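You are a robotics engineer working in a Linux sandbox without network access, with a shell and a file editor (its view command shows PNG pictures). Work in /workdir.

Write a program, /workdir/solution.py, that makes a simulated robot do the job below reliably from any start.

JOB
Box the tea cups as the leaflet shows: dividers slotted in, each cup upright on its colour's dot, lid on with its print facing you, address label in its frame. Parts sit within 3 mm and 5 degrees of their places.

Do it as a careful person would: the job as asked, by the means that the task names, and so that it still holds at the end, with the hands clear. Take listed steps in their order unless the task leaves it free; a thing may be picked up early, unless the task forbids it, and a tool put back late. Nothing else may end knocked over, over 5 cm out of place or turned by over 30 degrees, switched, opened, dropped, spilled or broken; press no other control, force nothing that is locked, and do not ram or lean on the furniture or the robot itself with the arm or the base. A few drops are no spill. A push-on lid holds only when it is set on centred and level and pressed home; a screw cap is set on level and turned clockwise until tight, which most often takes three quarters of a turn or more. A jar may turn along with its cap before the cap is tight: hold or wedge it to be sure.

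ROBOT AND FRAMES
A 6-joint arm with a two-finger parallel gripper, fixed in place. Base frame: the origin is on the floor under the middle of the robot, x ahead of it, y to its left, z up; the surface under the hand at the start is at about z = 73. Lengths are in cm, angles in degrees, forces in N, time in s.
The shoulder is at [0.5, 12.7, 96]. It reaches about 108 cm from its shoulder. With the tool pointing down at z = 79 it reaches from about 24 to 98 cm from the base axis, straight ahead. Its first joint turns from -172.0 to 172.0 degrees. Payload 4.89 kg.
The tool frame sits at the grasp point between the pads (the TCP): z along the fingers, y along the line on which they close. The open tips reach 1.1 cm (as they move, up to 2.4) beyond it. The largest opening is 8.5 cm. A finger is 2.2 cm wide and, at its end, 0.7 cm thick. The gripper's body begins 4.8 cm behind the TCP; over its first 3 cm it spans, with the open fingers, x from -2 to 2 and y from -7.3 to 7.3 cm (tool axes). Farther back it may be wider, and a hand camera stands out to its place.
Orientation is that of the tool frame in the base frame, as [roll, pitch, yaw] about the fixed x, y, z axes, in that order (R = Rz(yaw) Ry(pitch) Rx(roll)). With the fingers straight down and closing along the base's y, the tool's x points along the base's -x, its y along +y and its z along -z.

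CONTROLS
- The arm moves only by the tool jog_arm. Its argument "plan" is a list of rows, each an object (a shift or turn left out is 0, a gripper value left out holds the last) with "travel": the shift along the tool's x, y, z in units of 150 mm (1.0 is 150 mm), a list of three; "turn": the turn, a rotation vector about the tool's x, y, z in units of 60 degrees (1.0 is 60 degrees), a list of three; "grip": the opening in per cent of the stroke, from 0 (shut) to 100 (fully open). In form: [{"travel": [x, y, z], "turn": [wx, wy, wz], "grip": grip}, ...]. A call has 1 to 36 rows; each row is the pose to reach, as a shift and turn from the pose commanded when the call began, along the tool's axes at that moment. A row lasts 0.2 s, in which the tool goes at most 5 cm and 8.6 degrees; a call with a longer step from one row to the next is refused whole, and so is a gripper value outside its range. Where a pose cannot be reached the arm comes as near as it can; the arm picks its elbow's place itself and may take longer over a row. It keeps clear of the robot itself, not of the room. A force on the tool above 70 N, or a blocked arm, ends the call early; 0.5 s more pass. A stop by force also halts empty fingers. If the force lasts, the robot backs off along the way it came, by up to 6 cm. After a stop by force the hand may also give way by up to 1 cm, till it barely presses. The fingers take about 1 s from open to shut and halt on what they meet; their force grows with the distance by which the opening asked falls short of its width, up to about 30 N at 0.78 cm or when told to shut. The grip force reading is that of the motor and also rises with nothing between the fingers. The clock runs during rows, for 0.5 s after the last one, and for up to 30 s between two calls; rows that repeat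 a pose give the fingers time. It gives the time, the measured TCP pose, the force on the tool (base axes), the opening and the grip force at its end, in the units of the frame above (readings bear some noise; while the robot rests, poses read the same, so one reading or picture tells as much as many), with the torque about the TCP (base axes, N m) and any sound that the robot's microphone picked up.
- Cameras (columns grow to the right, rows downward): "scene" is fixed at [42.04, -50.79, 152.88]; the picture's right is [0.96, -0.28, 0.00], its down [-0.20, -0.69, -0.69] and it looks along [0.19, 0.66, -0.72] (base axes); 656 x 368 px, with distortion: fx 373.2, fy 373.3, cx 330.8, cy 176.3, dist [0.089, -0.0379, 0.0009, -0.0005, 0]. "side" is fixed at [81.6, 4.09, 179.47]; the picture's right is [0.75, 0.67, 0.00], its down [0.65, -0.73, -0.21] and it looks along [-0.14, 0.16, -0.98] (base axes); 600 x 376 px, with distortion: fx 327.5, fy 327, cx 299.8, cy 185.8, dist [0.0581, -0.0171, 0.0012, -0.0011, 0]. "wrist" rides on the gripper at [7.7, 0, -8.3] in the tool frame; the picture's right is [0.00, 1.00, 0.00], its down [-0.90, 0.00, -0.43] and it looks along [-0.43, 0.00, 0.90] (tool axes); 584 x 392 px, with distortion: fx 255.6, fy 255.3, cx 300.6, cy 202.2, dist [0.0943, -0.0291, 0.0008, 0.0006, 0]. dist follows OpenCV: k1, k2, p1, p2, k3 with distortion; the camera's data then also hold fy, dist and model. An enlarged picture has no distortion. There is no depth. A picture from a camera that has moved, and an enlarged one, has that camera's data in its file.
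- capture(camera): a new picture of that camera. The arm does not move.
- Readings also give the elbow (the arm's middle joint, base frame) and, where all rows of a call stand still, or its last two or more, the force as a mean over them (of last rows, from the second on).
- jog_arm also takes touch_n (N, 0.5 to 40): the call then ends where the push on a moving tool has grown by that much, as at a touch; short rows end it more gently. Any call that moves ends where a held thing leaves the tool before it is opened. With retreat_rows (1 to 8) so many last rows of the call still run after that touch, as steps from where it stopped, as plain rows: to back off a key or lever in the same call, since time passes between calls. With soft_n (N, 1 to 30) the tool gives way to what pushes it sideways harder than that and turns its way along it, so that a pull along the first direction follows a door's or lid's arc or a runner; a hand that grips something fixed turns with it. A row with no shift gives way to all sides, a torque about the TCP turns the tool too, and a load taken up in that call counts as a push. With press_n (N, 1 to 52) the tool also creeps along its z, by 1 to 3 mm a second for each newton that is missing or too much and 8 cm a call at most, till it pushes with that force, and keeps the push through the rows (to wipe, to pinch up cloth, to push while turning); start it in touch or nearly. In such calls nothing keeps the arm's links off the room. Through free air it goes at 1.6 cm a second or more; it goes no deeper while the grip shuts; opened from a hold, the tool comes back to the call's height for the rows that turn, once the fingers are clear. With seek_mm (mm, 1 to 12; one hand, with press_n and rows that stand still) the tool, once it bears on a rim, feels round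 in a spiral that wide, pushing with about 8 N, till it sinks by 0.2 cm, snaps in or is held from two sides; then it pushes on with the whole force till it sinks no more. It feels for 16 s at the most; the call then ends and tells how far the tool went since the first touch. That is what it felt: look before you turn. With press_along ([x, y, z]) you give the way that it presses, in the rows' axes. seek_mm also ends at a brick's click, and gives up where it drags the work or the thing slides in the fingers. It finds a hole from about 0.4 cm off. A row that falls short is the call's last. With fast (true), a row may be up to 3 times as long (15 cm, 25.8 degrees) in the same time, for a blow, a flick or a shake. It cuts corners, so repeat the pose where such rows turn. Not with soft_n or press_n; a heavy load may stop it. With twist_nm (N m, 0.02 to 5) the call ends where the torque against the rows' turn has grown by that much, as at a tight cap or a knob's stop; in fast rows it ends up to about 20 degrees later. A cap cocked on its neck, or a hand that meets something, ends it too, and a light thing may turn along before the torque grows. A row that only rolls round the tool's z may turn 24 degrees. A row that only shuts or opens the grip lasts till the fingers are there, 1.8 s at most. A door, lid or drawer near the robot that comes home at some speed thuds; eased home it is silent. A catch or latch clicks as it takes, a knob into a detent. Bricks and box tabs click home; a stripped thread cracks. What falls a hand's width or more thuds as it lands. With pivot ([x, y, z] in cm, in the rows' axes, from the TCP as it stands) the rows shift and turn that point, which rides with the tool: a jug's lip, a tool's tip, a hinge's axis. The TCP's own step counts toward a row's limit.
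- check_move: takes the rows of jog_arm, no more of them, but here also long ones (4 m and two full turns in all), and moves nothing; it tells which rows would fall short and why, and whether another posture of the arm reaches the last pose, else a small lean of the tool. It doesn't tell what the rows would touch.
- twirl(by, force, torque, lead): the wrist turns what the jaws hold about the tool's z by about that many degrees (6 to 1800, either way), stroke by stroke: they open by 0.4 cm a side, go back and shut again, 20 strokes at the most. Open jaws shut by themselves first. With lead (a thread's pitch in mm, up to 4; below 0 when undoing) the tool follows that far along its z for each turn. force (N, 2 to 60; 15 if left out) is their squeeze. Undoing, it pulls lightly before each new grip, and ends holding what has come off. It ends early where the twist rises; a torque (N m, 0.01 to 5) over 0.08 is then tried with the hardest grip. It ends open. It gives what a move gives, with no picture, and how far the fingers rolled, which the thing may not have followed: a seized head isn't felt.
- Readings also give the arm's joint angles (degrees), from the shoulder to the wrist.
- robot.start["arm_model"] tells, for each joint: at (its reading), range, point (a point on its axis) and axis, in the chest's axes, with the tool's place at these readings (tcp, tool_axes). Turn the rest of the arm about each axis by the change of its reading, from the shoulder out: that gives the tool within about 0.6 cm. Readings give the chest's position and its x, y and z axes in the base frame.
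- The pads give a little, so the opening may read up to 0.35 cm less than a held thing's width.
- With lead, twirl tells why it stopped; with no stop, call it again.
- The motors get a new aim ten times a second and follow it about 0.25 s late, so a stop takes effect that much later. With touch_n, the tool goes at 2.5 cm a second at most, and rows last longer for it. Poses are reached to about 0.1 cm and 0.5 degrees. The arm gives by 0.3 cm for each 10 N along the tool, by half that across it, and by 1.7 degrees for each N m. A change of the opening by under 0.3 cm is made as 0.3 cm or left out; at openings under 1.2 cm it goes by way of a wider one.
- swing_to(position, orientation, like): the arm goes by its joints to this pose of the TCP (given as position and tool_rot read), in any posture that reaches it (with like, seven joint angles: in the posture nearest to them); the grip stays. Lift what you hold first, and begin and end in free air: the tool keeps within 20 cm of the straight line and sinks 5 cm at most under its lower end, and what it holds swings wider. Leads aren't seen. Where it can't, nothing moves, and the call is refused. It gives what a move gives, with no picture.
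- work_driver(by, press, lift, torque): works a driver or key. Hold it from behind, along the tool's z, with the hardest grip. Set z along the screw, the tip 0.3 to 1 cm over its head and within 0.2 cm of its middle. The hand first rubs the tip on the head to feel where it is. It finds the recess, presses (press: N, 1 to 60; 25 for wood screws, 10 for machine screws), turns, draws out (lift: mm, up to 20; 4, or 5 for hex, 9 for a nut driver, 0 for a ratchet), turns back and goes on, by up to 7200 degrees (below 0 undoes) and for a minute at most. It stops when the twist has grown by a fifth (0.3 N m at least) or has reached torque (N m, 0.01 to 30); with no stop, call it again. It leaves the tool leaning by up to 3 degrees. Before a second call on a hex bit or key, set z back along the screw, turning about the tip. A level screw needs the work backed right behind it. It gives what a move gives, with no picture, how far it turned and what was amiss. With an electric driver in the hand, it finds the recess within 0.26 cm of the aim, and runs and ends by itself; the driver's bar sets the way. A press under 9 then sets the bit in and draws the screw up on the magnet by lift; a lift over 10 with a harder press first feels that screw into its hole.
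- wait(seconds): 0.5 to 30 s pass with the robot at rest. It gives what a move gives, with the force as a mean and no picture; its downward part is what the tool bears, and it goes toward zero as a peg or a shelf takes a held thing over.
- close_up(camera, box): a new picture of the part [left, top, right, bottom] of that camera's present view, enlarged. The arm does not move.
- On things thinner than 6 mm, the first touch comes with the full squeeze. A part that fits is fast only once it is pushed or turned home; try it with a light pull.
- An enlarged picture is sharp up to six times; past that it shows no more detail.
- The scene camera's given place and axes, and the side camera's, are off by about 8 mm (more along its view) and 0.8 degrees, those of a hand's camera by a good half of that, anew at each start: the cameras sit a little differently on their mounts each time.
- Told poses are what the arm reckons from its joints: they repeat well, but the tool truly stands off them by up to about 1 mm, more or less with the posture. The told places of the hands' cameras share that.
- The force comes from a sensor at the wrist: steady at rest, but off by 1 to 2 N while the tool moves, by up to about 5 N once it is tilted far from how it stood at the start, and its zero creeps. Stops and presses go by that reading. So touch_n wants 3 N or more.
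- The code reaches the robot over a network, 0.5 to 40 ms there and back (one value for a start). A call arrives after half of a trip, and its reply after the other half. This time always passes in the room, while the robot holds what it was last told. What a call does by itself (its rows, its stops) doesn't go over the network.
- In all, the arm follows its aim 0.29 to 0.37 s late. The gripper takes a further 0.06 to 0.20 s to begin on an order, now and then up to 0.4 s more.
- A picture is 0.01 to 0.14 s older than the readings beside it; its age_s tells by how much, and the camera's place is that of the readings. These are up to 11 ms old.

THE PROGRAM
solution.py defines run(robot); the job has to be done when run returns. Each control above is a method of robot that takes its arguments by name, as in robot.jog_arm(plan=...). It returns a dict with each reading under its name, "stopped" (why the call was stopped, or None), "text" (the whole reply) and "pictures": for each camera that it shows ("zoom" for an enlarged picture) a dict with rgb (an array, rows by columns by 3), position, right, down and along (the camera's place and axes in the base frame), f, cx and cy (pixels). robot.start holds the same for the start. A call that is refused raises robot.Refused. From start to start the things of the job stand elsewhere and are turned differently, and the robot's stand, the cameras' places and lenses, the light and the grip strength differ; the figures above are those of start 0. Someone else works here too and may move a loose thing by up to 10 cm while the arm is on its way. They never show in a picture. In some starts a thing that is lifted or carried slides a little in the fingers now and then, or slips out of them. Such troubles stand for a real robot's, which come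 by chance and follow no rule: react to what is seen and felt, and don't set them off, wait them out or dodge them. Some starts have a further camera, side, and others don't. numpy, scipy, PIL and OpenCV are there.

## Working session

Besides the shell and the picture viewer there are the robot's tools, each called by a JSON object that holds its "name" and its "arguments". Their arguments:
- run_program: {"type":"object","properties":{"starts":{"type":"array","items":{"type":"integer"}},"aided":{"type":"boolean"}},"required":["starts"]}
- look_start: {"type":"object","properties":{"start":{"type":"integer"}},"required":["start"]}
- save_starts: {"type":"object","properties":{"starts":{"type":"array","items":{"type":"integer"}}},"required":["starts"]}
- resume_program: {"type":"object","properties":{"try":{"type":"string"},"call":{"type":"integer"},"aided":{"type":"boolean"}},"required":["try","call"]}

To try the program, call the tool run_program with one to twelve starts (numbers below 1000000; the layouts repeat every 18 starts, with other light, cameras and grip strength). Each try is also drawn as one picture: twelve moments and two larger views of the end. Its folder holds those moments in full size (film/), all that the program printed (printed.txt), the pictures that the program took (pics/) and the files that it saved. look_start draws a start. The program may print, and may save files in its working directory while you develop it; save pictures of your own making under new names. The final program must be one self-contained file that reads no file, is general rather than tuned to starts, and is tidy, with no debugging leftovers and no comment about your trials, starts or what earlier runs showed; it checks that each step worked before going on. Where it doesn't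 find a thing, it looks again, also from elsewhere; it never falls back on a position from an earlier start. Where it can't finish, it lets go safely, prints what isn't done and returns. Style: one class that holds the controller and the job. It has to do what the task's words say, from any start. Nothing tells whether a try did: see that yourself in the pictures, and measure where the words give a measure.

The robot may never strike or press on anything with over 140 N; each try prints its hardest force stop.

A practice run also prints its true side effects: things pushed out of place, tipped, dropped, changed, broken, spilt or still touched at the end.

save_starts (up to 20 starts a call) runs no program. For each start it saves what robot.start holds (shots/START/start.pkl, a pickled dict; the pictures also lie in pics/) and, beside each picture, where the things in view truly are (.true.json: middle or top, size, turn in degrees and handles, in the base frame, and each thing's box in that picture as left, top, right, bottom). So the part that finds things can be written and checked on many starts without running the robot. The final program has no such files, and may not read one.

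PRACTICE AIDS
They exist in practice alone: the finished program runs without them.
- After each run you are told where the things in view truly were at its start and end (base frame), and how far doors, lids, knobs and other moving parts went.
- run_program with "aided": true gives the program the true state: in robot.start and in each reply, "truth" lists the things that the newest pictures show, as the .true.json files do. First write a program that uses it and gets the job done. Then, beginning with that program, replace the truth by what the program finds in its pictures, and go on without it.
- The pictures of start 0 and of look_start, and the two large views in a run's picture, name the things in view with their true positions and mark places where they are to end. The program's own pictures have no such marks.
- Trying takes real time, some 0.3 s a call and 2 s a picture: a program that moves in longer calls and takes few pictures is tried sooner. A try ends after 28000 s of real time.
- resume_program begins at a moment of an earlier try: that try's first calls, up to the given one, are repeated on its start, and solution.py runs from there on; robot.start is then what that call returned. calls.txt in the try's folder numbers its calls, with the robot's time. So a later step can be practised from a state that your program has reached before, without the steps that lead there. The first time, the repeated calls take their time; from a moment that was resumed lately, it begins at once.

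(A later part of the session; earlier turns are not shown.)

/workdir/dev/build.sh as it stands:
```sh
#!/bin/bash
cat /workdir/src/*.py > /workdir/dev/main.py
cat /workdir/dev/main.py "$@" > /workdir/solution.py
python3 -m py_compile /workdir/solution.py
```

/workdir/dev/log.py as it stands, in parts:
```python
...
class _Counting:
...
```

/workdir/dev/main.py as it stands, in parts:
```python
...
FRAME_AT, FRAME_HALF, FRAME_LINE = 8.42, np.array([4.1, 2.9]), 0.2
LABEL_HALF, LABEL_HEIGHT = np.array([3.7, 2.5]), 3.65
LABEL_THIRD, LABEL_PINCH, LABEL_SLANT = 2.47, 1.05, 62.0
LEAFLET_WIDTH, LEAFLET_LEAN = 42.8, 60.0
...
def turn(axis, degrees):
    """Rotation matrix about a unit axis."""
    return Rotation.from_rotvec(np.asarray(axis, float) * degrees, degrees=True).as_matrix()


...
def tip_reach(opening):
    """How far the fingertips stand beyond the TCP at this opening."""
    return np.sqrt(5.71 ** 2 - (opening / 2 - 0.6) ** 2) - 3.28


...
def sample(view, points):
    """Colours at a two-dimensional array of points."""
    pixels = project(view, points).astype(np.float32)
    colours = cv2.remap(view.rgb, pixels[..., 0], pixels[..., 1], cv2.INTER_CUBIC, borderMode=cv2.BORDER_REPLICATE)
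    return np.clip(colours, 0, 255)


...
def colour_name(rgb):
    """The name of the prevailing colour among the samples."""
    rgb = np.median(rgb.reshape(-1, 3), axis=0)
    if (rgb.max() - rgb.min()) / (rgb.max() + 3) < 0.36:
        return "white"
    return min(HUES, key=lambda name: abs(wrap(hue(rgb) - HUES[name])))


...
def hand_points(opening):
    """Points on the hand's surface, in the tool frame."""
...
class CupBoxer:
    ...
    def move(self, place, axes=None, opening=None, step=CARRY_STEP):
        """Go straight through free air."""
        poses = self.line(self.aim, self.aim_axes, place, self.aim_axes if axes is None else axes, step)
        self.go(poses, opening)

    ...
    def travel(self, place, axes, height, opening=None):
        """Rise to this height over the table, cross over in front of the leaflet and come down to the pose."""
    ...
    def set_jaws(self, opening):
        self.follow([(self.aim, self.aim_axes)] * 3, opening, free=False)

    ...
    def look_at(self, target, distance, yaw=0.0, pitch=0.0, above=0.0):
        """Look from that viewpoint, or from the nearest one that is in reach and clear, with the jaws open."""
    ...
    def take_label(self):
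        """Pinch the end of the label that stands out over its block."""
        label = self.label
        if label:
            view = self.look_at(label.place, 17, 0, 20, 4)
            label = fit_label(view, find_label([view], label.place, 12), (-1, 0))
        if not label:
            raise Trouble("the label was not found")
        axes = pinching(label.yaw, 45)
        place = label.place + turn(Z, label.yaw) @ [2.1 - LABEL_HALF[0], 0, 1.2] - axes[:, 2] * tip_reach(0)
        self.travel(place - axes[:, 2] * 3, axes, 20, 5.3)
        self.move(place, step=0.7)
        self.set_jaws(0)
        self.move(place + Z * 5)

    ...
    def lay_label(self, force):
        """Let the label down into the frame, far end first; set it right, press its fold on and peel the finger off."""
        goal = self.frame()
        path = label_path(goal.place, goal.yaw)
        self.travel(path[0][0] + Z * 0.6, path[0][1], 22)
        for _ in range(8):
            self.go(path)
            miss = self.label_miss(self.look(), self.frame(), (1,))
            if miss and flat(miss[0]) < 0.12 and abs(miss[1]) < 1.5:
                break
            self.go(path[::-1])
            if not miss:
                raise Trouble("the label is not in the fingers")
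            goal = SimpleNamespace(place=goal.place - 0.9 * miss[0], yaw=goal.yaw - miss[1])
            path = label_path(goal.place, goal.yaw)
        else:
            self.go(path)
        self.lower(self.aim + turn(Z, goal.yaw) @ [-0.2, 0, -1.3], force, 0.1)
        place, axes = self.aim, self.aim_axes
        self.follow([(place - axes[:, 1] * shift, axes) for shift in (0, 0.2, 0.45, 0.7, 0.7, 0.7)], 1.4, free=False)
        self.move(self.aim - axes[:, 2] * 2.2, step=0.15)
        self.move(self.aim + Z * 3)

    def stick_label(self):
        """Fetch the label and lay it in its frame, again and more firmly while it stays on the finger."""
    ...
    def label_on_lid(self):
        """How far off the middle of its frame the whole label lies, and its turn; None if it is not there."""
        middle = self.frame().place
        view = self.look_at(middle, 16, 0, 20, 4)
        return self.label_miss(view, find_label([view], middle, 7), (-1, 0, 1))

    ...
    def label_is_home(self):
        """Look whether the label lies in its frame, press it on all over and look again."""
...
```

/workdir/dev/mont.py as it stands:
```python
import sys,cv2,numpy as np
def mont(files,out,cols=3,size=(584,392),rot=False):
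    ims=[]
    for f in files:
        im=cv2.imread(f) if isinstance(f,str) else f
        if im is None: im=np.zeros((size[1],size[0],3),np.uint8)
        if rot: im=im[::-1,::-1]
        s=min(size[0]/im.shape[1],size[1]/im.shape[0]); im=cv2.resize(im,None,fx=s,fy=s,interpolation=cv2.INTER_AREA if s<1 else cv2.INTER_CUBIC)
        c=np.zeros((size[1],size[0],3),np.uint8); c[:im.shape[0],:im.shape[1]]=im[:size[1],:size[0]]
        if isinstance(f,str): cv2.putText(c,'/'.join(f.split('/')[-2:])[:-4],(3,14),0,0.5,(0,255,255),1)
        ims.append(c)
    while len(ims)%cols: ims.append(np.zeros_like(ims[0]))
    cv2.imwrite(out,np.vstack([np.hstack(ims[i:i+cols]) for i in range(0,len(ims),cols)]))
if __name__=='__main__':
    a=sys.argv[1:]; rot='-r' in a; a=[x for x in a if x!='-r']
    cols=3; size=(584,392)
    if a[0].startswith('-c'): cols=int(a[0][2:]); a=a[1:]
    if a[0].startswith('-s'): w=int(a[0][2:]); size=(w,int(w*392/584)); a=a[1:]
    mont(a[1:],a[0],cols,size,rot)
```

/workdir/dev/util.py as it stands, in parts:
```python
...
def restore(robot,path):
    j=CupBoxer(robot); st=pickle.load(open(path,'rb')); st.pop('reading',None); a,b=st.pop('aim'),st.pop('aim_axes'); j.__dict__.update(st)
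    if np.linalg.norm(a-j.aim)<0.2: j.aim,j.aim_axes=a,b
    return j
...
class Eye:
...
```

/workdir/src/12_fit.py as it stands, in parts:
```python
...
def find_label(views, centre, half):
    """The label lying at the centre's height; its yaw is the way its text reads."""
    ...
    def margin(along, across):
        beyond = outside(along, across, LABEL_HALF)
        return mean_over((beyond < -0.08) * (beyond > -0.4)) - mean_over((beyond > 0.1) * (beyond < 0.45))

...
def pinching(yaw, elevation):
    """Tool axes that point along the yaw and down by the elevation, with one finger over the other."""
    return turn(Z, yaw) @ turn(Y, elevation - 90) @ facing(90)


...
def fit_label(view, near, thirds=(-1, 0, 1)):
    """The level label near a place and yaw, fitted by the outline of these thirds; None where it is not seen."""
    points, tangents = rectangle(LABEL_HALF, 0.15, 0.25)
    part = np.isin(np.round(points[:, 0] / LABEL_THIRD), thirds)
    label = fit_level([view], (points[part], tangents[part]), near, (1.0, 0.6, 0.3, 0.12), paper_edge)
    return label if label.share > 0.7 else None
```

View /workdir/v/m.png

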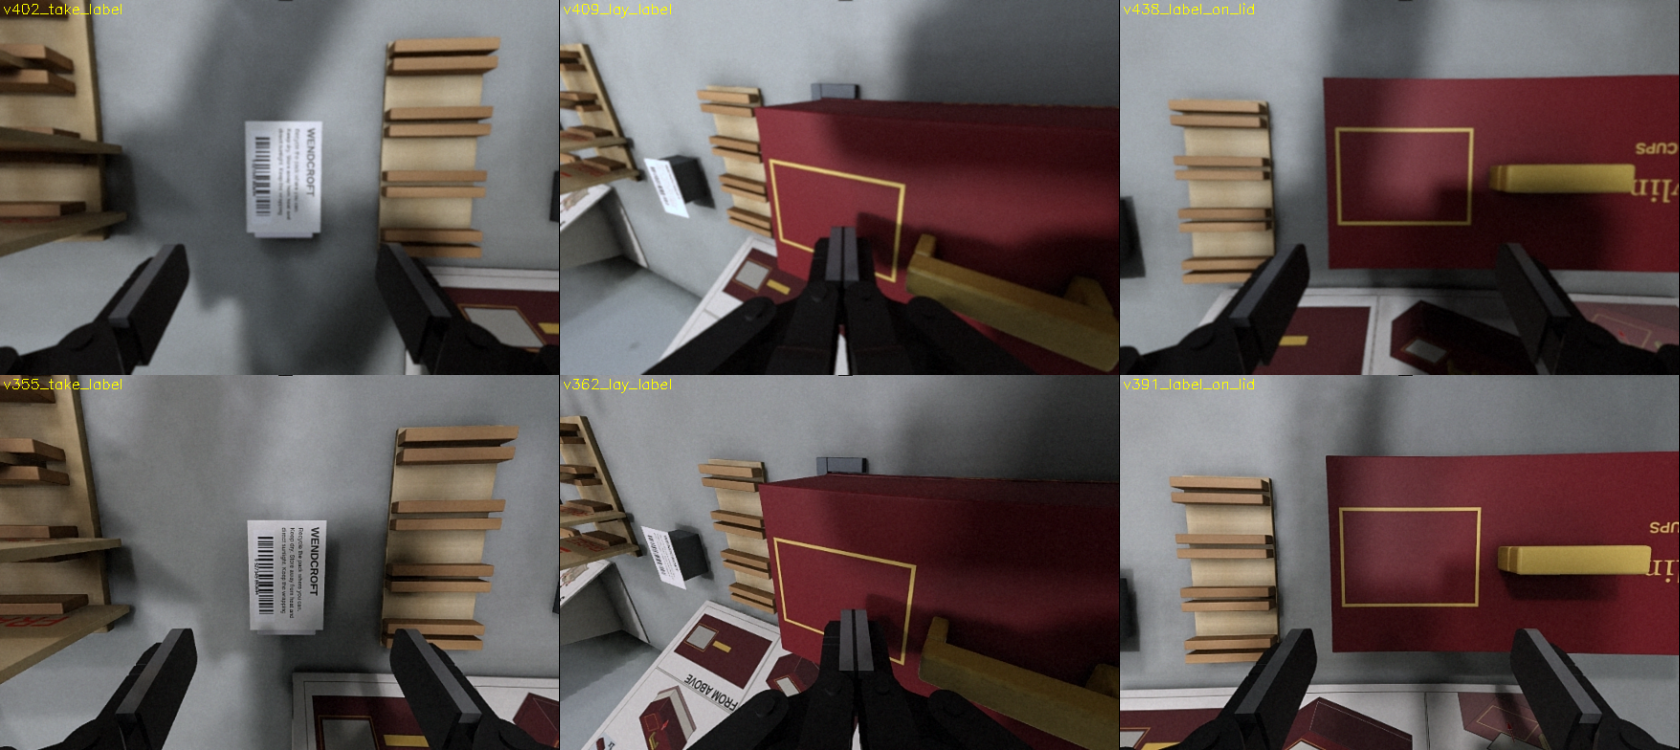

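```bash
cd /workdir && python3 - <<'EOF'
p='src/12_fit.py'; s=open(p).read()
s=s.replace('''    return label if label.share > 0.7 else None
''','''    margin = label.place + (points[part] * 0.9) @ turn(Z, label.yaw).T
    return label if label.share > 0.7 and colour_name(sample(view, margin[None])) == "white" else None
''')
open(p,'w').write(s)
EOF
cat > dev/l1.py <<'EOF'
def run(robot):
    j=restore(_Counting(robot,400),'/workdir/runs/033_start24/state400.pkl')
    label=j.label
    view = j.look_at(label.place, 17, 0, 20, 4)
    label = fit_label(view, find_label([view], label.place, 12), (-1, 0))
    e=Eye(j); P=label.place-X*2.5
    A,H,O=2.3,0.8,5.6
    axes = pinching(label.yaw, 45)
    place = label.place + turn(Z, label.yaw) @ [A - LABEL_HALF[0], 0, H] - axes[:, 2] * tip_reach(0)
    j.travel(place - axes[:, 2] * 3, axes, 20, O)
    j.move(place, step=0.7); e('a',P,4,6)
    j.set_jaws(3); e('b',P,4,6)
    j.set_jaws(0); e('c',P,4,6)
    j.move(place + Z * 5); e('d',P+Z*5,4,6)
    j.lay_label(4); print(j.label_on_lid())
EOF
dev/build.sh dev/log.py dev/util.py dev/l1.py; cat > dev/sh.py <<'EOF'
import sys,cv2,glob
sys.path.insert(0,'/workdir/dev')
from mont import mont
d=sorted(glob.glob('/workdir/runs/*'))[-1]
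mont([cv2.imread(d+'/'+n+k+'.png') for k in 'ws' for n in sys.argv[1]],'/workdir/v/m.png',len(sys.argv[1]),(440,295))
print(d); print(*[l[:150] for l in open(d+'/log.txt').read().split('\n') if l.startswith(('< label_miss','< lower','!!'))],sep='\n')
EOF
```

```text
(no output)
```

{"name": "resume_program", "arguments": {"try": "033_start24", "call": 400}}

```text
start 24: the program ran to its end; ended at 808 s after 29 calls; force stops 0; side effects: none; picture: runs/034_start24/film.png
truly, at the start (base frame, cm): long divider middle [50.0, 18.0, 75.5], turned -90.0 degrees; short divider middle [62.5, -12.0, 75.5], turned -90.0 degrees; short divider middle [67.0, -12.0, 75.5], turned -90.0 degrees; short divider middle [71.5, -12.0, 75.5], turned -90.0 degrees; short divider middle [76.0, -12.0, 75.5], turned -90.0 degrees; blue tea cup middle [88.8, 37.0, 76.1], turned 34.0 degrees; green tea cup middle [79.5, 34.0, 76.1], turned 60.0 degrees; yellow tea cup middle [57.2, 29.2, 76.1], turned -167.0 degrees; red tea cup middle [67.9, 31.5, 76.1], turned 149.0 degrees; white tea cup middle [53.4, 37.4, 76.1], turned 140.0 degrees; yellow tea cup middle [81.3, 42.6, 76.1], turned 86.0 degrees; red tea cup middle [56.8, 10.6, 76.1], turned 171.0 degrees; white tea cup middle [70.9, 39.9, 76.1], turned 54.0 degrees; blue tea cup middle [63.0, 40.2, 76.1], turned 91.0 degrees; green tea cup middle [74.5, 48.2, 76.1], turned -154.0 degrees; gift box lid middle [52.2, -14.2, 77.8], turned -85.0 degrees
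truly, at the end (base frame, cm): long divider middle [67.5, 12.0, 76.2], turned -90.0 degrees; short divider middle [67.5, 9.6, 76.2], turned 0.0 degrees; short divider middle [67.5, 4.7, 76.2], turned -1.0 degrees; short divider middle [67.4, 19.4, 76.2], turned 0.0 degrees; short divider middle [67.4, 14.5, 76.2], turned 0.0 degrees; blue tea cup middle [69.9, 7.3, 77.3], turned 38.0 degrees; green tea cup middle [69.9, 2.3, 77.3], turned 55.0 degrees; yellow tea cup middle [69.9, 21.8, 77.3], turned 158.0 degrees; red tea cup middle [65.0, 7.2, 77.3], turned 146.0 degrees; white tea cup middle [69.9, 12.1, 77.3], turned 140.0 degrees; yellow tea cup middle [65.0, 12.1, 77.3], turned 85.0 degrees; red tea cup middle [69.9, 17.1, 77.3], turned 146.0 degrees; white tea cup middle [65.1, 2.3, 77.3], turned 54.0 degrees; blue tea cup middle [65.0, 21.9, 77.3], turned 116.0 degrees; green tea cup middle [65.1, 17.0, 77.3], turned -153.0 degrees; gift box lid middle [67.5, 12.0, 79.0], turned -90.0 degrees
a t 773.9 [67.88, -23.07, 79.16] [-134.9, -0.1, -89.9] F [-0.9, -0.2, -2.2] M [0.0, -0.28, 0.04] o 5.64 0.0 None 
b t 775.9 [67.88, -23.08, 79.15] [-134.9, -0.1, -89.9] F [-1.02, -0.35, -1.96] M [0.02, -0.2, 0.06] o 3.05 0.1 None 
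c t 777.8 [67.88, -23.07, 79.15] [-134.8, 0.0, -89.9] F [-0.34, -0.3, -1.77] M [0.03, -0.2, 0.06] o 0.03 22.8 None 
d t 779.7 [67.88, -23.08, 84.11] [-134.9, -0.1, -89.9] F [0.1, 0.0, -2.3] M [-0.01, -0.18, 0.01] o 0.03 22.6 None 
None
```

```bash
cd /workdir && python3 dev/sh.py abcd
```

```text
/workdir/runs/034_start24
< label_miss [[-0.08, 0.57, 0.0] -0.61]
< label_miss [[-0.02, 0.01, 0.0] -0.14]
< lower 0.01
```

View /workdir/v/m.png

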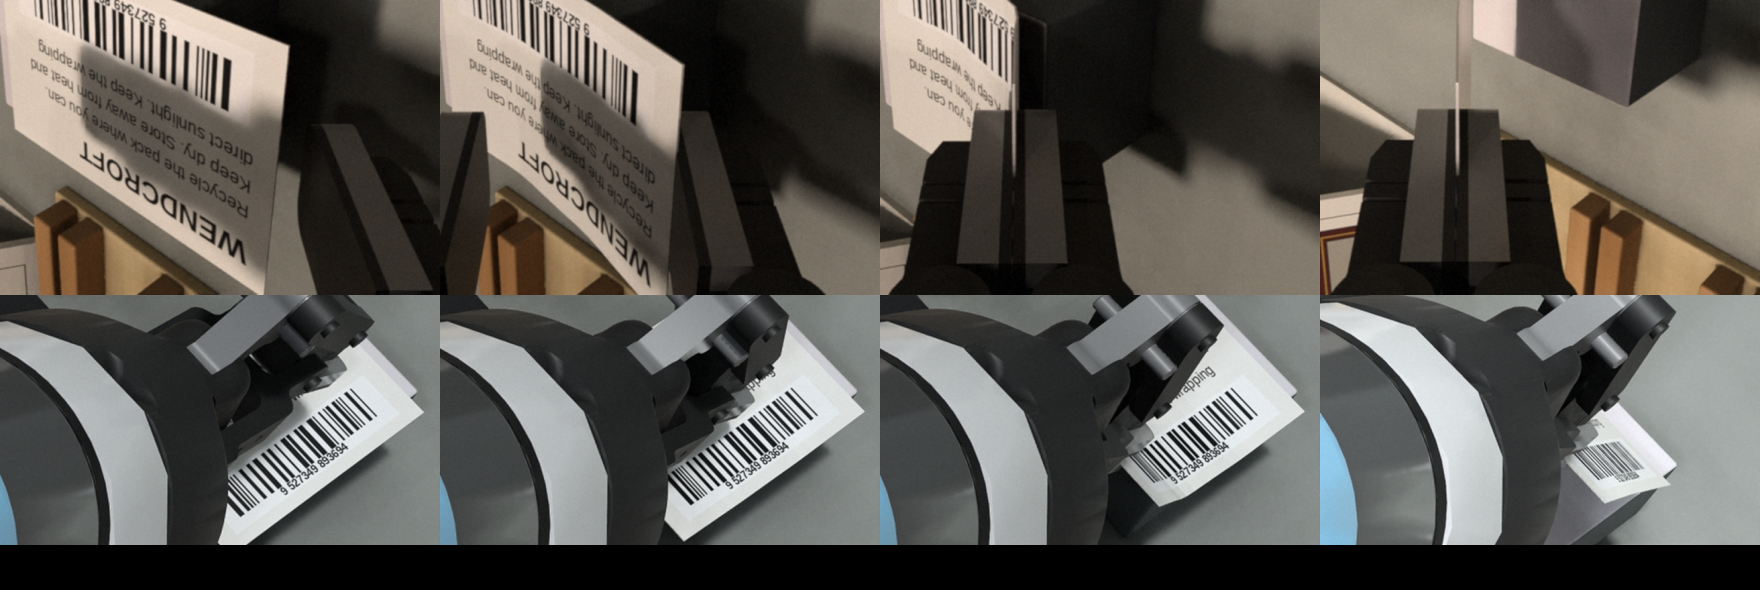

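```bash
cd /workdir && python3 - <<'EOF'
p='src/30_job.py'; s=open(p).read()
s=s.replace("[2.1 - LABEL_HALF[0], 0, 1.2]","[1.8 - LABEL_HALF[0], 0, 0.7]").replace("self.travel(place - axes[:, 2] * 3, axes, 20, 5.3)","self.travel(place - axes[:, 2] * 3, axes, 20, 5.0)")
s=s.replace("[-0.2, 0, -1.3], force","[-0.3, 0, -2.2], force").replace("self.move(self.aim - axes[:, 2] * 2.2, step=0.15)","self.move(self.aim - axes[:, 2] * 2.8, step=0.15)")
open(p,'w').write(s)
p='src/00_head.py'; s=open(p).read()
s=s.replace('2.47, 1.05, 62.0','2.47, 1.35, 62.0').replace("np.array([3.7, 2.5]), 3.65","np.array([3.7, 2.5]), 3.52"); open(p,'w').write(s)
EOF
cat > dev/l1.py <<'EOF'
def run(robot):
    cases=[('033_start24',400),('033_start28',353),('022_start0',413)]
    def tm(c): return [float(l.split()[1]) for l in open('/workdir/runs/%s/calls.txt'%c[0]) if l.startswith('%d '%c[1])][0]
    run_,n=min(cases,key=lambda c:abs(tm(c)-robot.start['t']))
    j=restore(_Counting(robot,n),'/workdir/runs/%s/state%d.pkl'%(run_,n)); j.label.place[2]=j.table+LABEL_HEIGHT
    j.stick_label(); print(j.label_is_home())
    print(*[l[:60] for l in open('log.txt').read().split('\n') if l.startswith(('< label_miss','< lower','!!','> lay'))],sep='|')
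EOF
dev/build.sh dev/log.py dev/util.py dev/l1.py; cd dev; python3 -c "
from main import *
ax=pinching(0,45); pl=np.array([1.8,0,3.52+0.7])-ax[:,2]*tip_reach(0); P=pl+hand_points(5.0)@ax.T; print(P[:,2].min(), P[P[:,2]<3.4][:,0].max())"
```

```text
2.1649863872468056 -0.17549504001012672
```

{"name": "resume_program", "arguments": {"try": "033_start24", "call": 400}}

```text
start 24: the program ran to its end; ended at 843 s after 34 calls; force stops 0; side effects: none; picture: runs/035_start24/film.png
truly, at the start (base frame, cm): long divider middle [50.0, 18.0, 75.5], turned -90.0 degrees; short divider middle [62.5, -12.0, 75.5], turned -90.0 degrees; short divider middle [67.0, -12.0, 75.5], turned -90.0 degrees; short divider middle [71.5, -12.0, 75.5], turned -90.0 degrees; short divider middle [76.0, -12.0, 75.5], turned -90.0 degrees; blue tea cup middle [88.8, 37.0, 76.1], turned 34.0 degrees; green tea cup middle [79.5, 34.0, 76.1], turned 60.0 degrees; yellow tea cup middle [57.2, 29.2, 76.1], turned -167.0 degrees; red tea cup middle [67.9, 31.5, 76.1], turned 149.0 degrees; white tea cup middle [53.4, 37.4, 76.1], turned 140.0 degrees; yellow tea cup middle [81.3, 42.6, 76.1], turned 86.0 degrees; red tea cup middle [56.8, 10.6, 76.1], turned 171.0 degrees; white tea cup middle [70.9, 39.9, 76.1], turned 54.0 degrees; blue tea cup middle [63.0, 40.2, 76.1], turned 91.0 degrees; green tea cup middle [74.5, 48.2, 76.1], turned -154.0 degrees; gift box lid middle [52.2, -14.2, 77.8], turned -85.0 degrees
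truly, at the end (base frame, cm): gift box lid middle [67.5, 12.1, 79.0], turned -90.0 degrees; white address label middle [67.5, 3.7, 81.0], turned -90.0 degrees; gift box middle [67.5, 12.0, 75.6], turned -90.0 degrees; cup set leaflet middle [88.1, 7.9, 86.3], turned -91.0 degrees; grooved post middle [48.5, -34.0, 79.5], turned -90.0 degrees
!! not home label_is_home #434
False
> lay_label 4 #406|< label_miss [[-0.06, 0.11, 0.0] 0.11]|< label_miss [[0.02, -0.01, 0.0] 0.14]|< lower 1.52|< label_miss [[0.02, -0.01, 0.0] -0.18]|< label_miss [[0.02, -0.01, 0.0] -0.03]|< lower 0.73|< lower 0.73|< lower 0.71|< lower 0.73|< lower 0.74|< lower 0.72
```

{"name": "resume_program", "arguments": {"try": "033_start28", "call": 353}}

```text
start 28: the program ran to its end; ended at 811 s after 37 calls; force stops 0; side effects: none; picture: runs/036_start28/film.png
truly, at the start (base frame, cm): long divider middle [65.0, 23.0, 75.5], turned -90.0 degrees; short divider middle [77.5, -7.0, 75.5], turned -90.0 degrees; short divider middle [82.0, -7.0, 75.5], turned -90.0 degrees; short divider middle [86.5, -7.0, 75.5], turned -90.0 degrees; short divider middle [91.0, -7.0, 75.5], turned -90.0 degrees; blue tea cup middle [75.0, 36.6, 76.1], turned 3.0 degrees; green tea cup middle [78.9, 51.7, 76.1], turned -76.0 degrees; yellow tea cup middle [89.8, 54.7, 76.1], turned -44.0 degrees; red tea cup middle [71.8, 43.2, 76.1], turned 30.0 degrees; white tea cup middle [93.4, 35.5, 76.1], turned -35.0 degrees; yellow tea cup middle [94.9, 28.7, 76.1], turned -84.0 degrees; red tea cup middle [70.1, 22.6, 76.1], turned 65.0 degrees; white tea cup middle [68.6, 52.4, 76.1], turned 38.0 degrees; blue tea cup middle [98.5, 48.9, 76.1], turned 117.0 degrees; green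 tea cup middle [59.4, 32.4, 76.1], turned 119.0 degrees; gift box lid middle [65.2, -8.3, 77.8], turned -93.0 degrees
truly, at the end (base frame, cm): long divider middle [82.6, 17.0, 76.2], turned -90.0 degrees; short divider middle [82.5, 24.4, 76.2], turned 0.0 degrees; short divider middle [82.6, 19.4, 76.2], turned 0.0 degrees; short divider middle [82.5, 14.5, 76.2], turned 0.0 degrees; short divider middle [82.5, 9.6, 76.2], turned 0.0 degrees; blue tea cup middle [84.9, 12.1, 77.3], turned 2.0 degrees; green tea cup middle [80.1, 21.9, 77.3], turned -77.0 degrees; yellow tea cup middle [80.0, 17.0, 77.3], turned -44.0 degrees; red tea cup middle [80.0, 12.2, 77.3], turned 29.0 degrees; white tea cup middle [80.1, 7.2, 77.3], turned -35.0 degrees; yellow tea cup middle [84.9, 26.9, 77.3], turned -83.0 degrees; red tea cup middle [85.0, 22.0, 77.3], turned 65.0 degrees; white tea cup middle [85.0, 17.0, 77.3], turned 42.0 degrees; blue tea cup middle [80.0, 26.9, 77.3], turned 117.0 degrees; green tea cup middle [85.0, 7.2, 77.3], turned 119.0 degrees; gift box lid middle [82.5, 17.1, 79.0], turned -90.0 degrees
True
> lay_label 4 #359|< label_miss [[-0.0, 0.13, 0.0] 0.19]|< label_miss [[0.05, -0.13, 0.0] 0.18]|< label_miss [[0.09, -0.06, 0.0] -0.02]|< lower 1.63|< label_miss [[0.09, -0.05, 0.0] 0.20]|< label_miss [[0.09, -0.05, 0.0] 0.22]|< lower 0.71|< lower 0.72|< lower 0.71|< lower 0.71|< lower 0.68|< lower 0.71|< label_miss [[0.08, -0.05, 0.0] 0.06]
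```

```bash
cd /workdir && wc -l src/*.py && cat src/00_head.py src/10_geom.py
```

```text
   52 src/00_head.py
  170 src/10_geom.py
  423 src/12_fit.py
  321 src/20_ctrl.py
  460 src/30_job.py
 1426 total
"""Pack ten tea cups into their gift box: dividers, cups, lid, address label.

Lengths are in cm, angles in degrees, forces in N; places are in the base frame.
"""
from contextlib import suppress
from functools import partial
from itertools import product
from types import SimpleNamespace

import cv2
import numpy as np
from scipy import ndimage
from scipy.optimize import least_squares
from scipy.signal import fftconvolve
from scipy.spatial.transform import Rotation

X, Y, Z = np.eye(3)

# The hand; a step is the way gone in one row of a move.
STROKE = 8.5
CAMERA_AT = np.array([7.7, 0.0, -8.3])
CAMERA_TILT = 25.4
ROLL_LIMIT = 168.0
FREE_STEP, CARRY_STEP = 3.4, 1.0
TRIES = 5

# The box; heights count from the table, and the far row of cells comes first.
TABLE_ABOUT = 73.0
FLOOR, WALL = 1.3, 5.3
PITCH = 4.9
DOT_RADIUS = 1.41
BOX_HALF = np.array([5.57, 12.9])
CELLS = np.array([[row * PITCH / 2, col * PITCH, 0.0] for row in (1, -1) for col in range(-2, 3)])
HUES = {"red": 358, "yellow": 45, "green": 140, "blue": 220}

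# The parts.
LONG, SHORT = 25.0, 10.3
DIVIDER_HEIGHT, DIVIDER_THICKNESS = 4.0, 0.3
RACK_TOP, RACK_HEIGHT = 4.48, 2.2
CUP_HEIGHT, CUP_WAIST, CUP_RADIUS, CUP_BORE, CUP_FOOT = 6.2, 5.3, 2.1, 1.75, 1.66
LID_HALF, LID_HEIGHT, LID_SEAT = np.array([13.25, 5.93]), 6.9, 1.2
HANDLE_HALF, HANDLE_HEIGHT = np.array([3.1, 0.7]), 2.7
FRAME_AT, FRAME_HALF, FRAME_LINE = 8.42, np.array([4.1, 2.9]), 0.2
LABEL_HALF, LABEL_HEIGHT = np.array([3.7, 2.5]), 3.52
LABEL_THIRD, LABEL_PINCH, LABEL_SLANT = 2.47, 1.35, 62.0
LEAFLET_WIDTH, LEAFLET_LEAN = 42.8, 60.0

# Shifts along the tool's x and y, and twists, tried in turn where a part meets a rim.
NUDGES = np.array([(0, 0, 0), (0, 1, 0), (0, -1, 0), (1, 0, 0), (-1, 0, 0), (0, 0, 1), (0, 0, -1), (1, 1, 0),
                   (-1, -1, 0), (-1, 1, 0), (1, -1, 0), (0, 2, 0), (0, -2, 0), (2, 0, 0), (-2, 0, 0)]) * (0.14, 0.1, 0.5)


def turn(axis, degrees):
    """Rotation matrix about a unit axis."""
    return Rotation.from_rotvec(np.asarray(axis, float) * degrees, degrees=True).as_matrix()


def turn_vector(matrix):
    return Rotation.from_matrix(matrix).as_rotvec(degrees=True)


def facing(yaw=0.0, pitch=0.0, lean=0.0):
    """Tool axes, fingers down. At yaw 0 the camera is on the robot's side; pitch below 0 points away from it.

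    The lean is the slope of the line on which the jaws close.
    """
    return Rotation.from_euler("ZXY", [yaw, lean, pitch], degrees=True).as_matrix() * [-1.0, 1.0, -1.0]


def heading(vector):
    return np.degrees(np.arctan2(vector[1], vector[0]))


def wrap(angle, period=360.0):
    return (angle + period / 2) % period - period / 2


def angle_between(first, second):
    return np.degrees(np.arctan2(np.linalg.norm(np.cross(first, second)), first @ second))


def rotation_onto(first, second):
    """The least rotation that turns the first direction into the second."""
    axis = np.cross(first, second)
    return turn(axis / max(np.linalg.norm(axis), 1e-12), angle_between(first, second))


def flat(vector):
    """Length in the horizontal plane."""
    return np.linalg.norm(np.asarray(vector)[..., :2], axis=-1)


def at_height(point, z):
    return np.array([point[0], point[1], z], float)


def tip_reach(opening):
    """How far the fingertips stand beyond the TCP at this opening."""
    return np.sqrt(5.71 ** 2 - (opening / 2 - 0.6) ** 2) - 3.28


def circle(count):
    angles = np.arange(count) * 2 * np.pi / count
    return np.stack([np.cos(angles), np.sin(angles), np.zeros(count)], 1)


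def make_view(picture, mount=np.zeros(6), opening=STROKE):
    """A picture with its camera model; mount corrects the told place and axes of the camera."""
    left, _, right = np.linalg.svd(np.array([picture[k] for k in ("right", "down", "along")], float).T)
    view = SimpleNamespace(
        rgb=np.asarray(picture["rgb"], np.float32), opening=opening,
        told_place=np.array(picture["position"], float), told_axes=left @ right,
        focal=np.array([picture["f"], picture.get("fy", picture["f"])], float),
        middle=np.array([picture["cx"], picture["cy"]], float),
        dist=np.array(picture.get("dist", np.zeros(5)), float))
    remount(view, mount)
    return view


def remount(view, mount):
    view.place = view.told_place + view.told_axes @ mount[:3]
    view.axes = view.told_axes @ Rotation.from_rotvec(mount[3:], degrees=True).as_matrix()


def project(view, points):
    """Pixels of the points; those behind or far beside the camera land outside the picture."""
    local = (np.asarray(points, float) - view.place) @ view.axes
    depth = np.maximum(local[..., 2], 1e-3)
    x, y = local[..., 0] / depth, local[..., 1] / depth
    k1, k2, p1, p2, k3 = view.dist
    r = np.minimum(x * x + y * y, 2.5)
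    gain = 1 + r * (k1 + r * (k2 + r * k3))
    bent = np.stack([x * gain + np.clip(2 * p1 * x * y + p2 * (r + 2 * x * x), -0.1, 0.1),
                     y * gain + np.clip(2 * p2 * x * y + p1 * (r + 2 * y * y), -0.1, 0.1)], -1)
    return np.clip(bent * view.focal + view.middle, -1e4, 1e4)


def in_picture(view, points, border=2):
    pixels = project(view, points)
    return np.all((pixels >= border) & (pixels <= np.array(view.rgb.shape[1::-1]) - 1 - border), axis=-1)


def sample(view, points):
    """Colours at a two-dimensional array of points."""
    pixels = project(view, points).astype(np.float32)
    colours = cv2.remap(view.rgb, pixels[..., 0], pixels[..., 1], cv2.INTER_CUBIC, borderMode=cv2.BORDER_REPLICATE)
    return np.clip(colours, 0, 255)


def level_grid(centre, half, step):
    """Points of a level plane round the centre; rows run along x and columns along y."""
    xs, ys = (np.arange(-int(h / step), int(h / step) + 1) * step for h in np.broadcast_to(half, 2))
    return np.asarray(centre, float) + xs[:, None, None] * X + ys[None, :, None] * Y


def saturation(rgb):
    return (rgb.max(-1) - rgb.min(-1)) / (rgb.max(-1) + 12)


def hue(rgb):
    return np.degrees(np.arctan2(np.sqrt(3) * (rgb[..., 1] - rgb[..., 2]),
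                                 2 * rgb[..., 0] - rgb[..., 1] - rgb[..., 2])) % 360


def colour_name(rgb):
    """The name of the prevailing colour among the samples."""
    rgb = np.median(rgb.reshape(-1, 3), axis=0)
    if (rgb.max() - rgb.min()) / (rgb.max() + 3) < 0.36:
        return "white"
    return min(HUES, key=lambda name: abs(wrap(hue(rgb) - HUES[name])))


def radii(radius, step):
    """Offsets of a square kernel as complex numbers."""
    ticks = np.arange(-int(radius / step) - 1, int(radius / step) + 2) * step
    return ticks[:, None] + 1j * ticks[None, :]


def peak_offsets(score, offsets):
    """For each row of scores, the offset of its peak (between the samples) and the peak's height."""
    rows = np.arange(len(score))
    best = np.clip(np.argmax(score, 1), 1, score.shape[1] - 2)
    before, peak, after = score[rows, best - 1], score[rows, best], score[rows, best + 1]
    shift = np.clip(0.5 * (after - before) / np.maximum(2 * peak - before - after, 1e-9), -1, 1)
    return offsets[best] + shift * (offsets[1] - offsets[0]), peak


def find_dot_grid(view, centre, half):
    """The likeliest middle and turn of the two rows of coloured dots, with a score."""
    step = 0.25
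    grid = level_grid(at_height(centre, TABLE_ABOUT + FLOOR), half, step)
    rgb = sample(view, grid)
    vivid = np.clip(saturation(rgb), 0.2, 0.5) / 0.3 * in_picture(view, grid)
    r = np.abs(radii(2.3, step))
    inner, outer = r < 1.1, (r > 1.7) & (r < 2.3)
    spots = np.clip(fftconvolve(vivid, inner / inner.sum() - outer / outer.sum(), "same"), 0, 0.7)
    best = (0.0, None, 0.0)
    for yaw in range(-30, 31, 3):
        score = sum(ndimage.shift(spots, -cell[:2] / step, order=0) for cell in CELLS @ turn(Z, yaw).T) / 0.7
        index = np.unravel_index(np.argmax(score), score.shape)
        if score[index] > best[0]:
            best = (score[index], grid[index], float(yaw))
    return best


def find_dot(view, centre, reach):
    """The middle of the dark ring round a dot near this place, or None where too little of it shows."""
    rays = circle(40)
    for span in (reach, 0.3, 0.25):
        offsets = np.linspace(max(DOT_RADIUS - span, 0.3), DOT_RADIUS + span, 41)
        points = centre + rays[:, None] * offsets[None, :, None]
        if not in_picture(view, points).all():
            return None
        light = np.log(sample(view, points).max(-1) + 10)
        ridge = ndimage.gaussian_filter1d(light, 0.08 / (offsets[1] - offsets[0]), axis=1, order=2, mode="nearest")
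        ring = centre + rays * peak_offsets(ridge, offsets)[0][:, None]
        fit = least_squares(lambda p: np.append(flat(ring[:, :2] - p[:2]) - p[2], 0.3 * (p[2] - DOT_RADIUS)),
                            [centre[0], centre[1], DOT_RADIUS], loss="cauchy", f_scale=0.04)
        centre = at_height(fit.x, centre[2])
    return centre if np.mean(np.abs(fit.fun) < 0.06) > 0.8 and abs(fit.x[2] - DOT_RADIUS) < 0.15 else None
```

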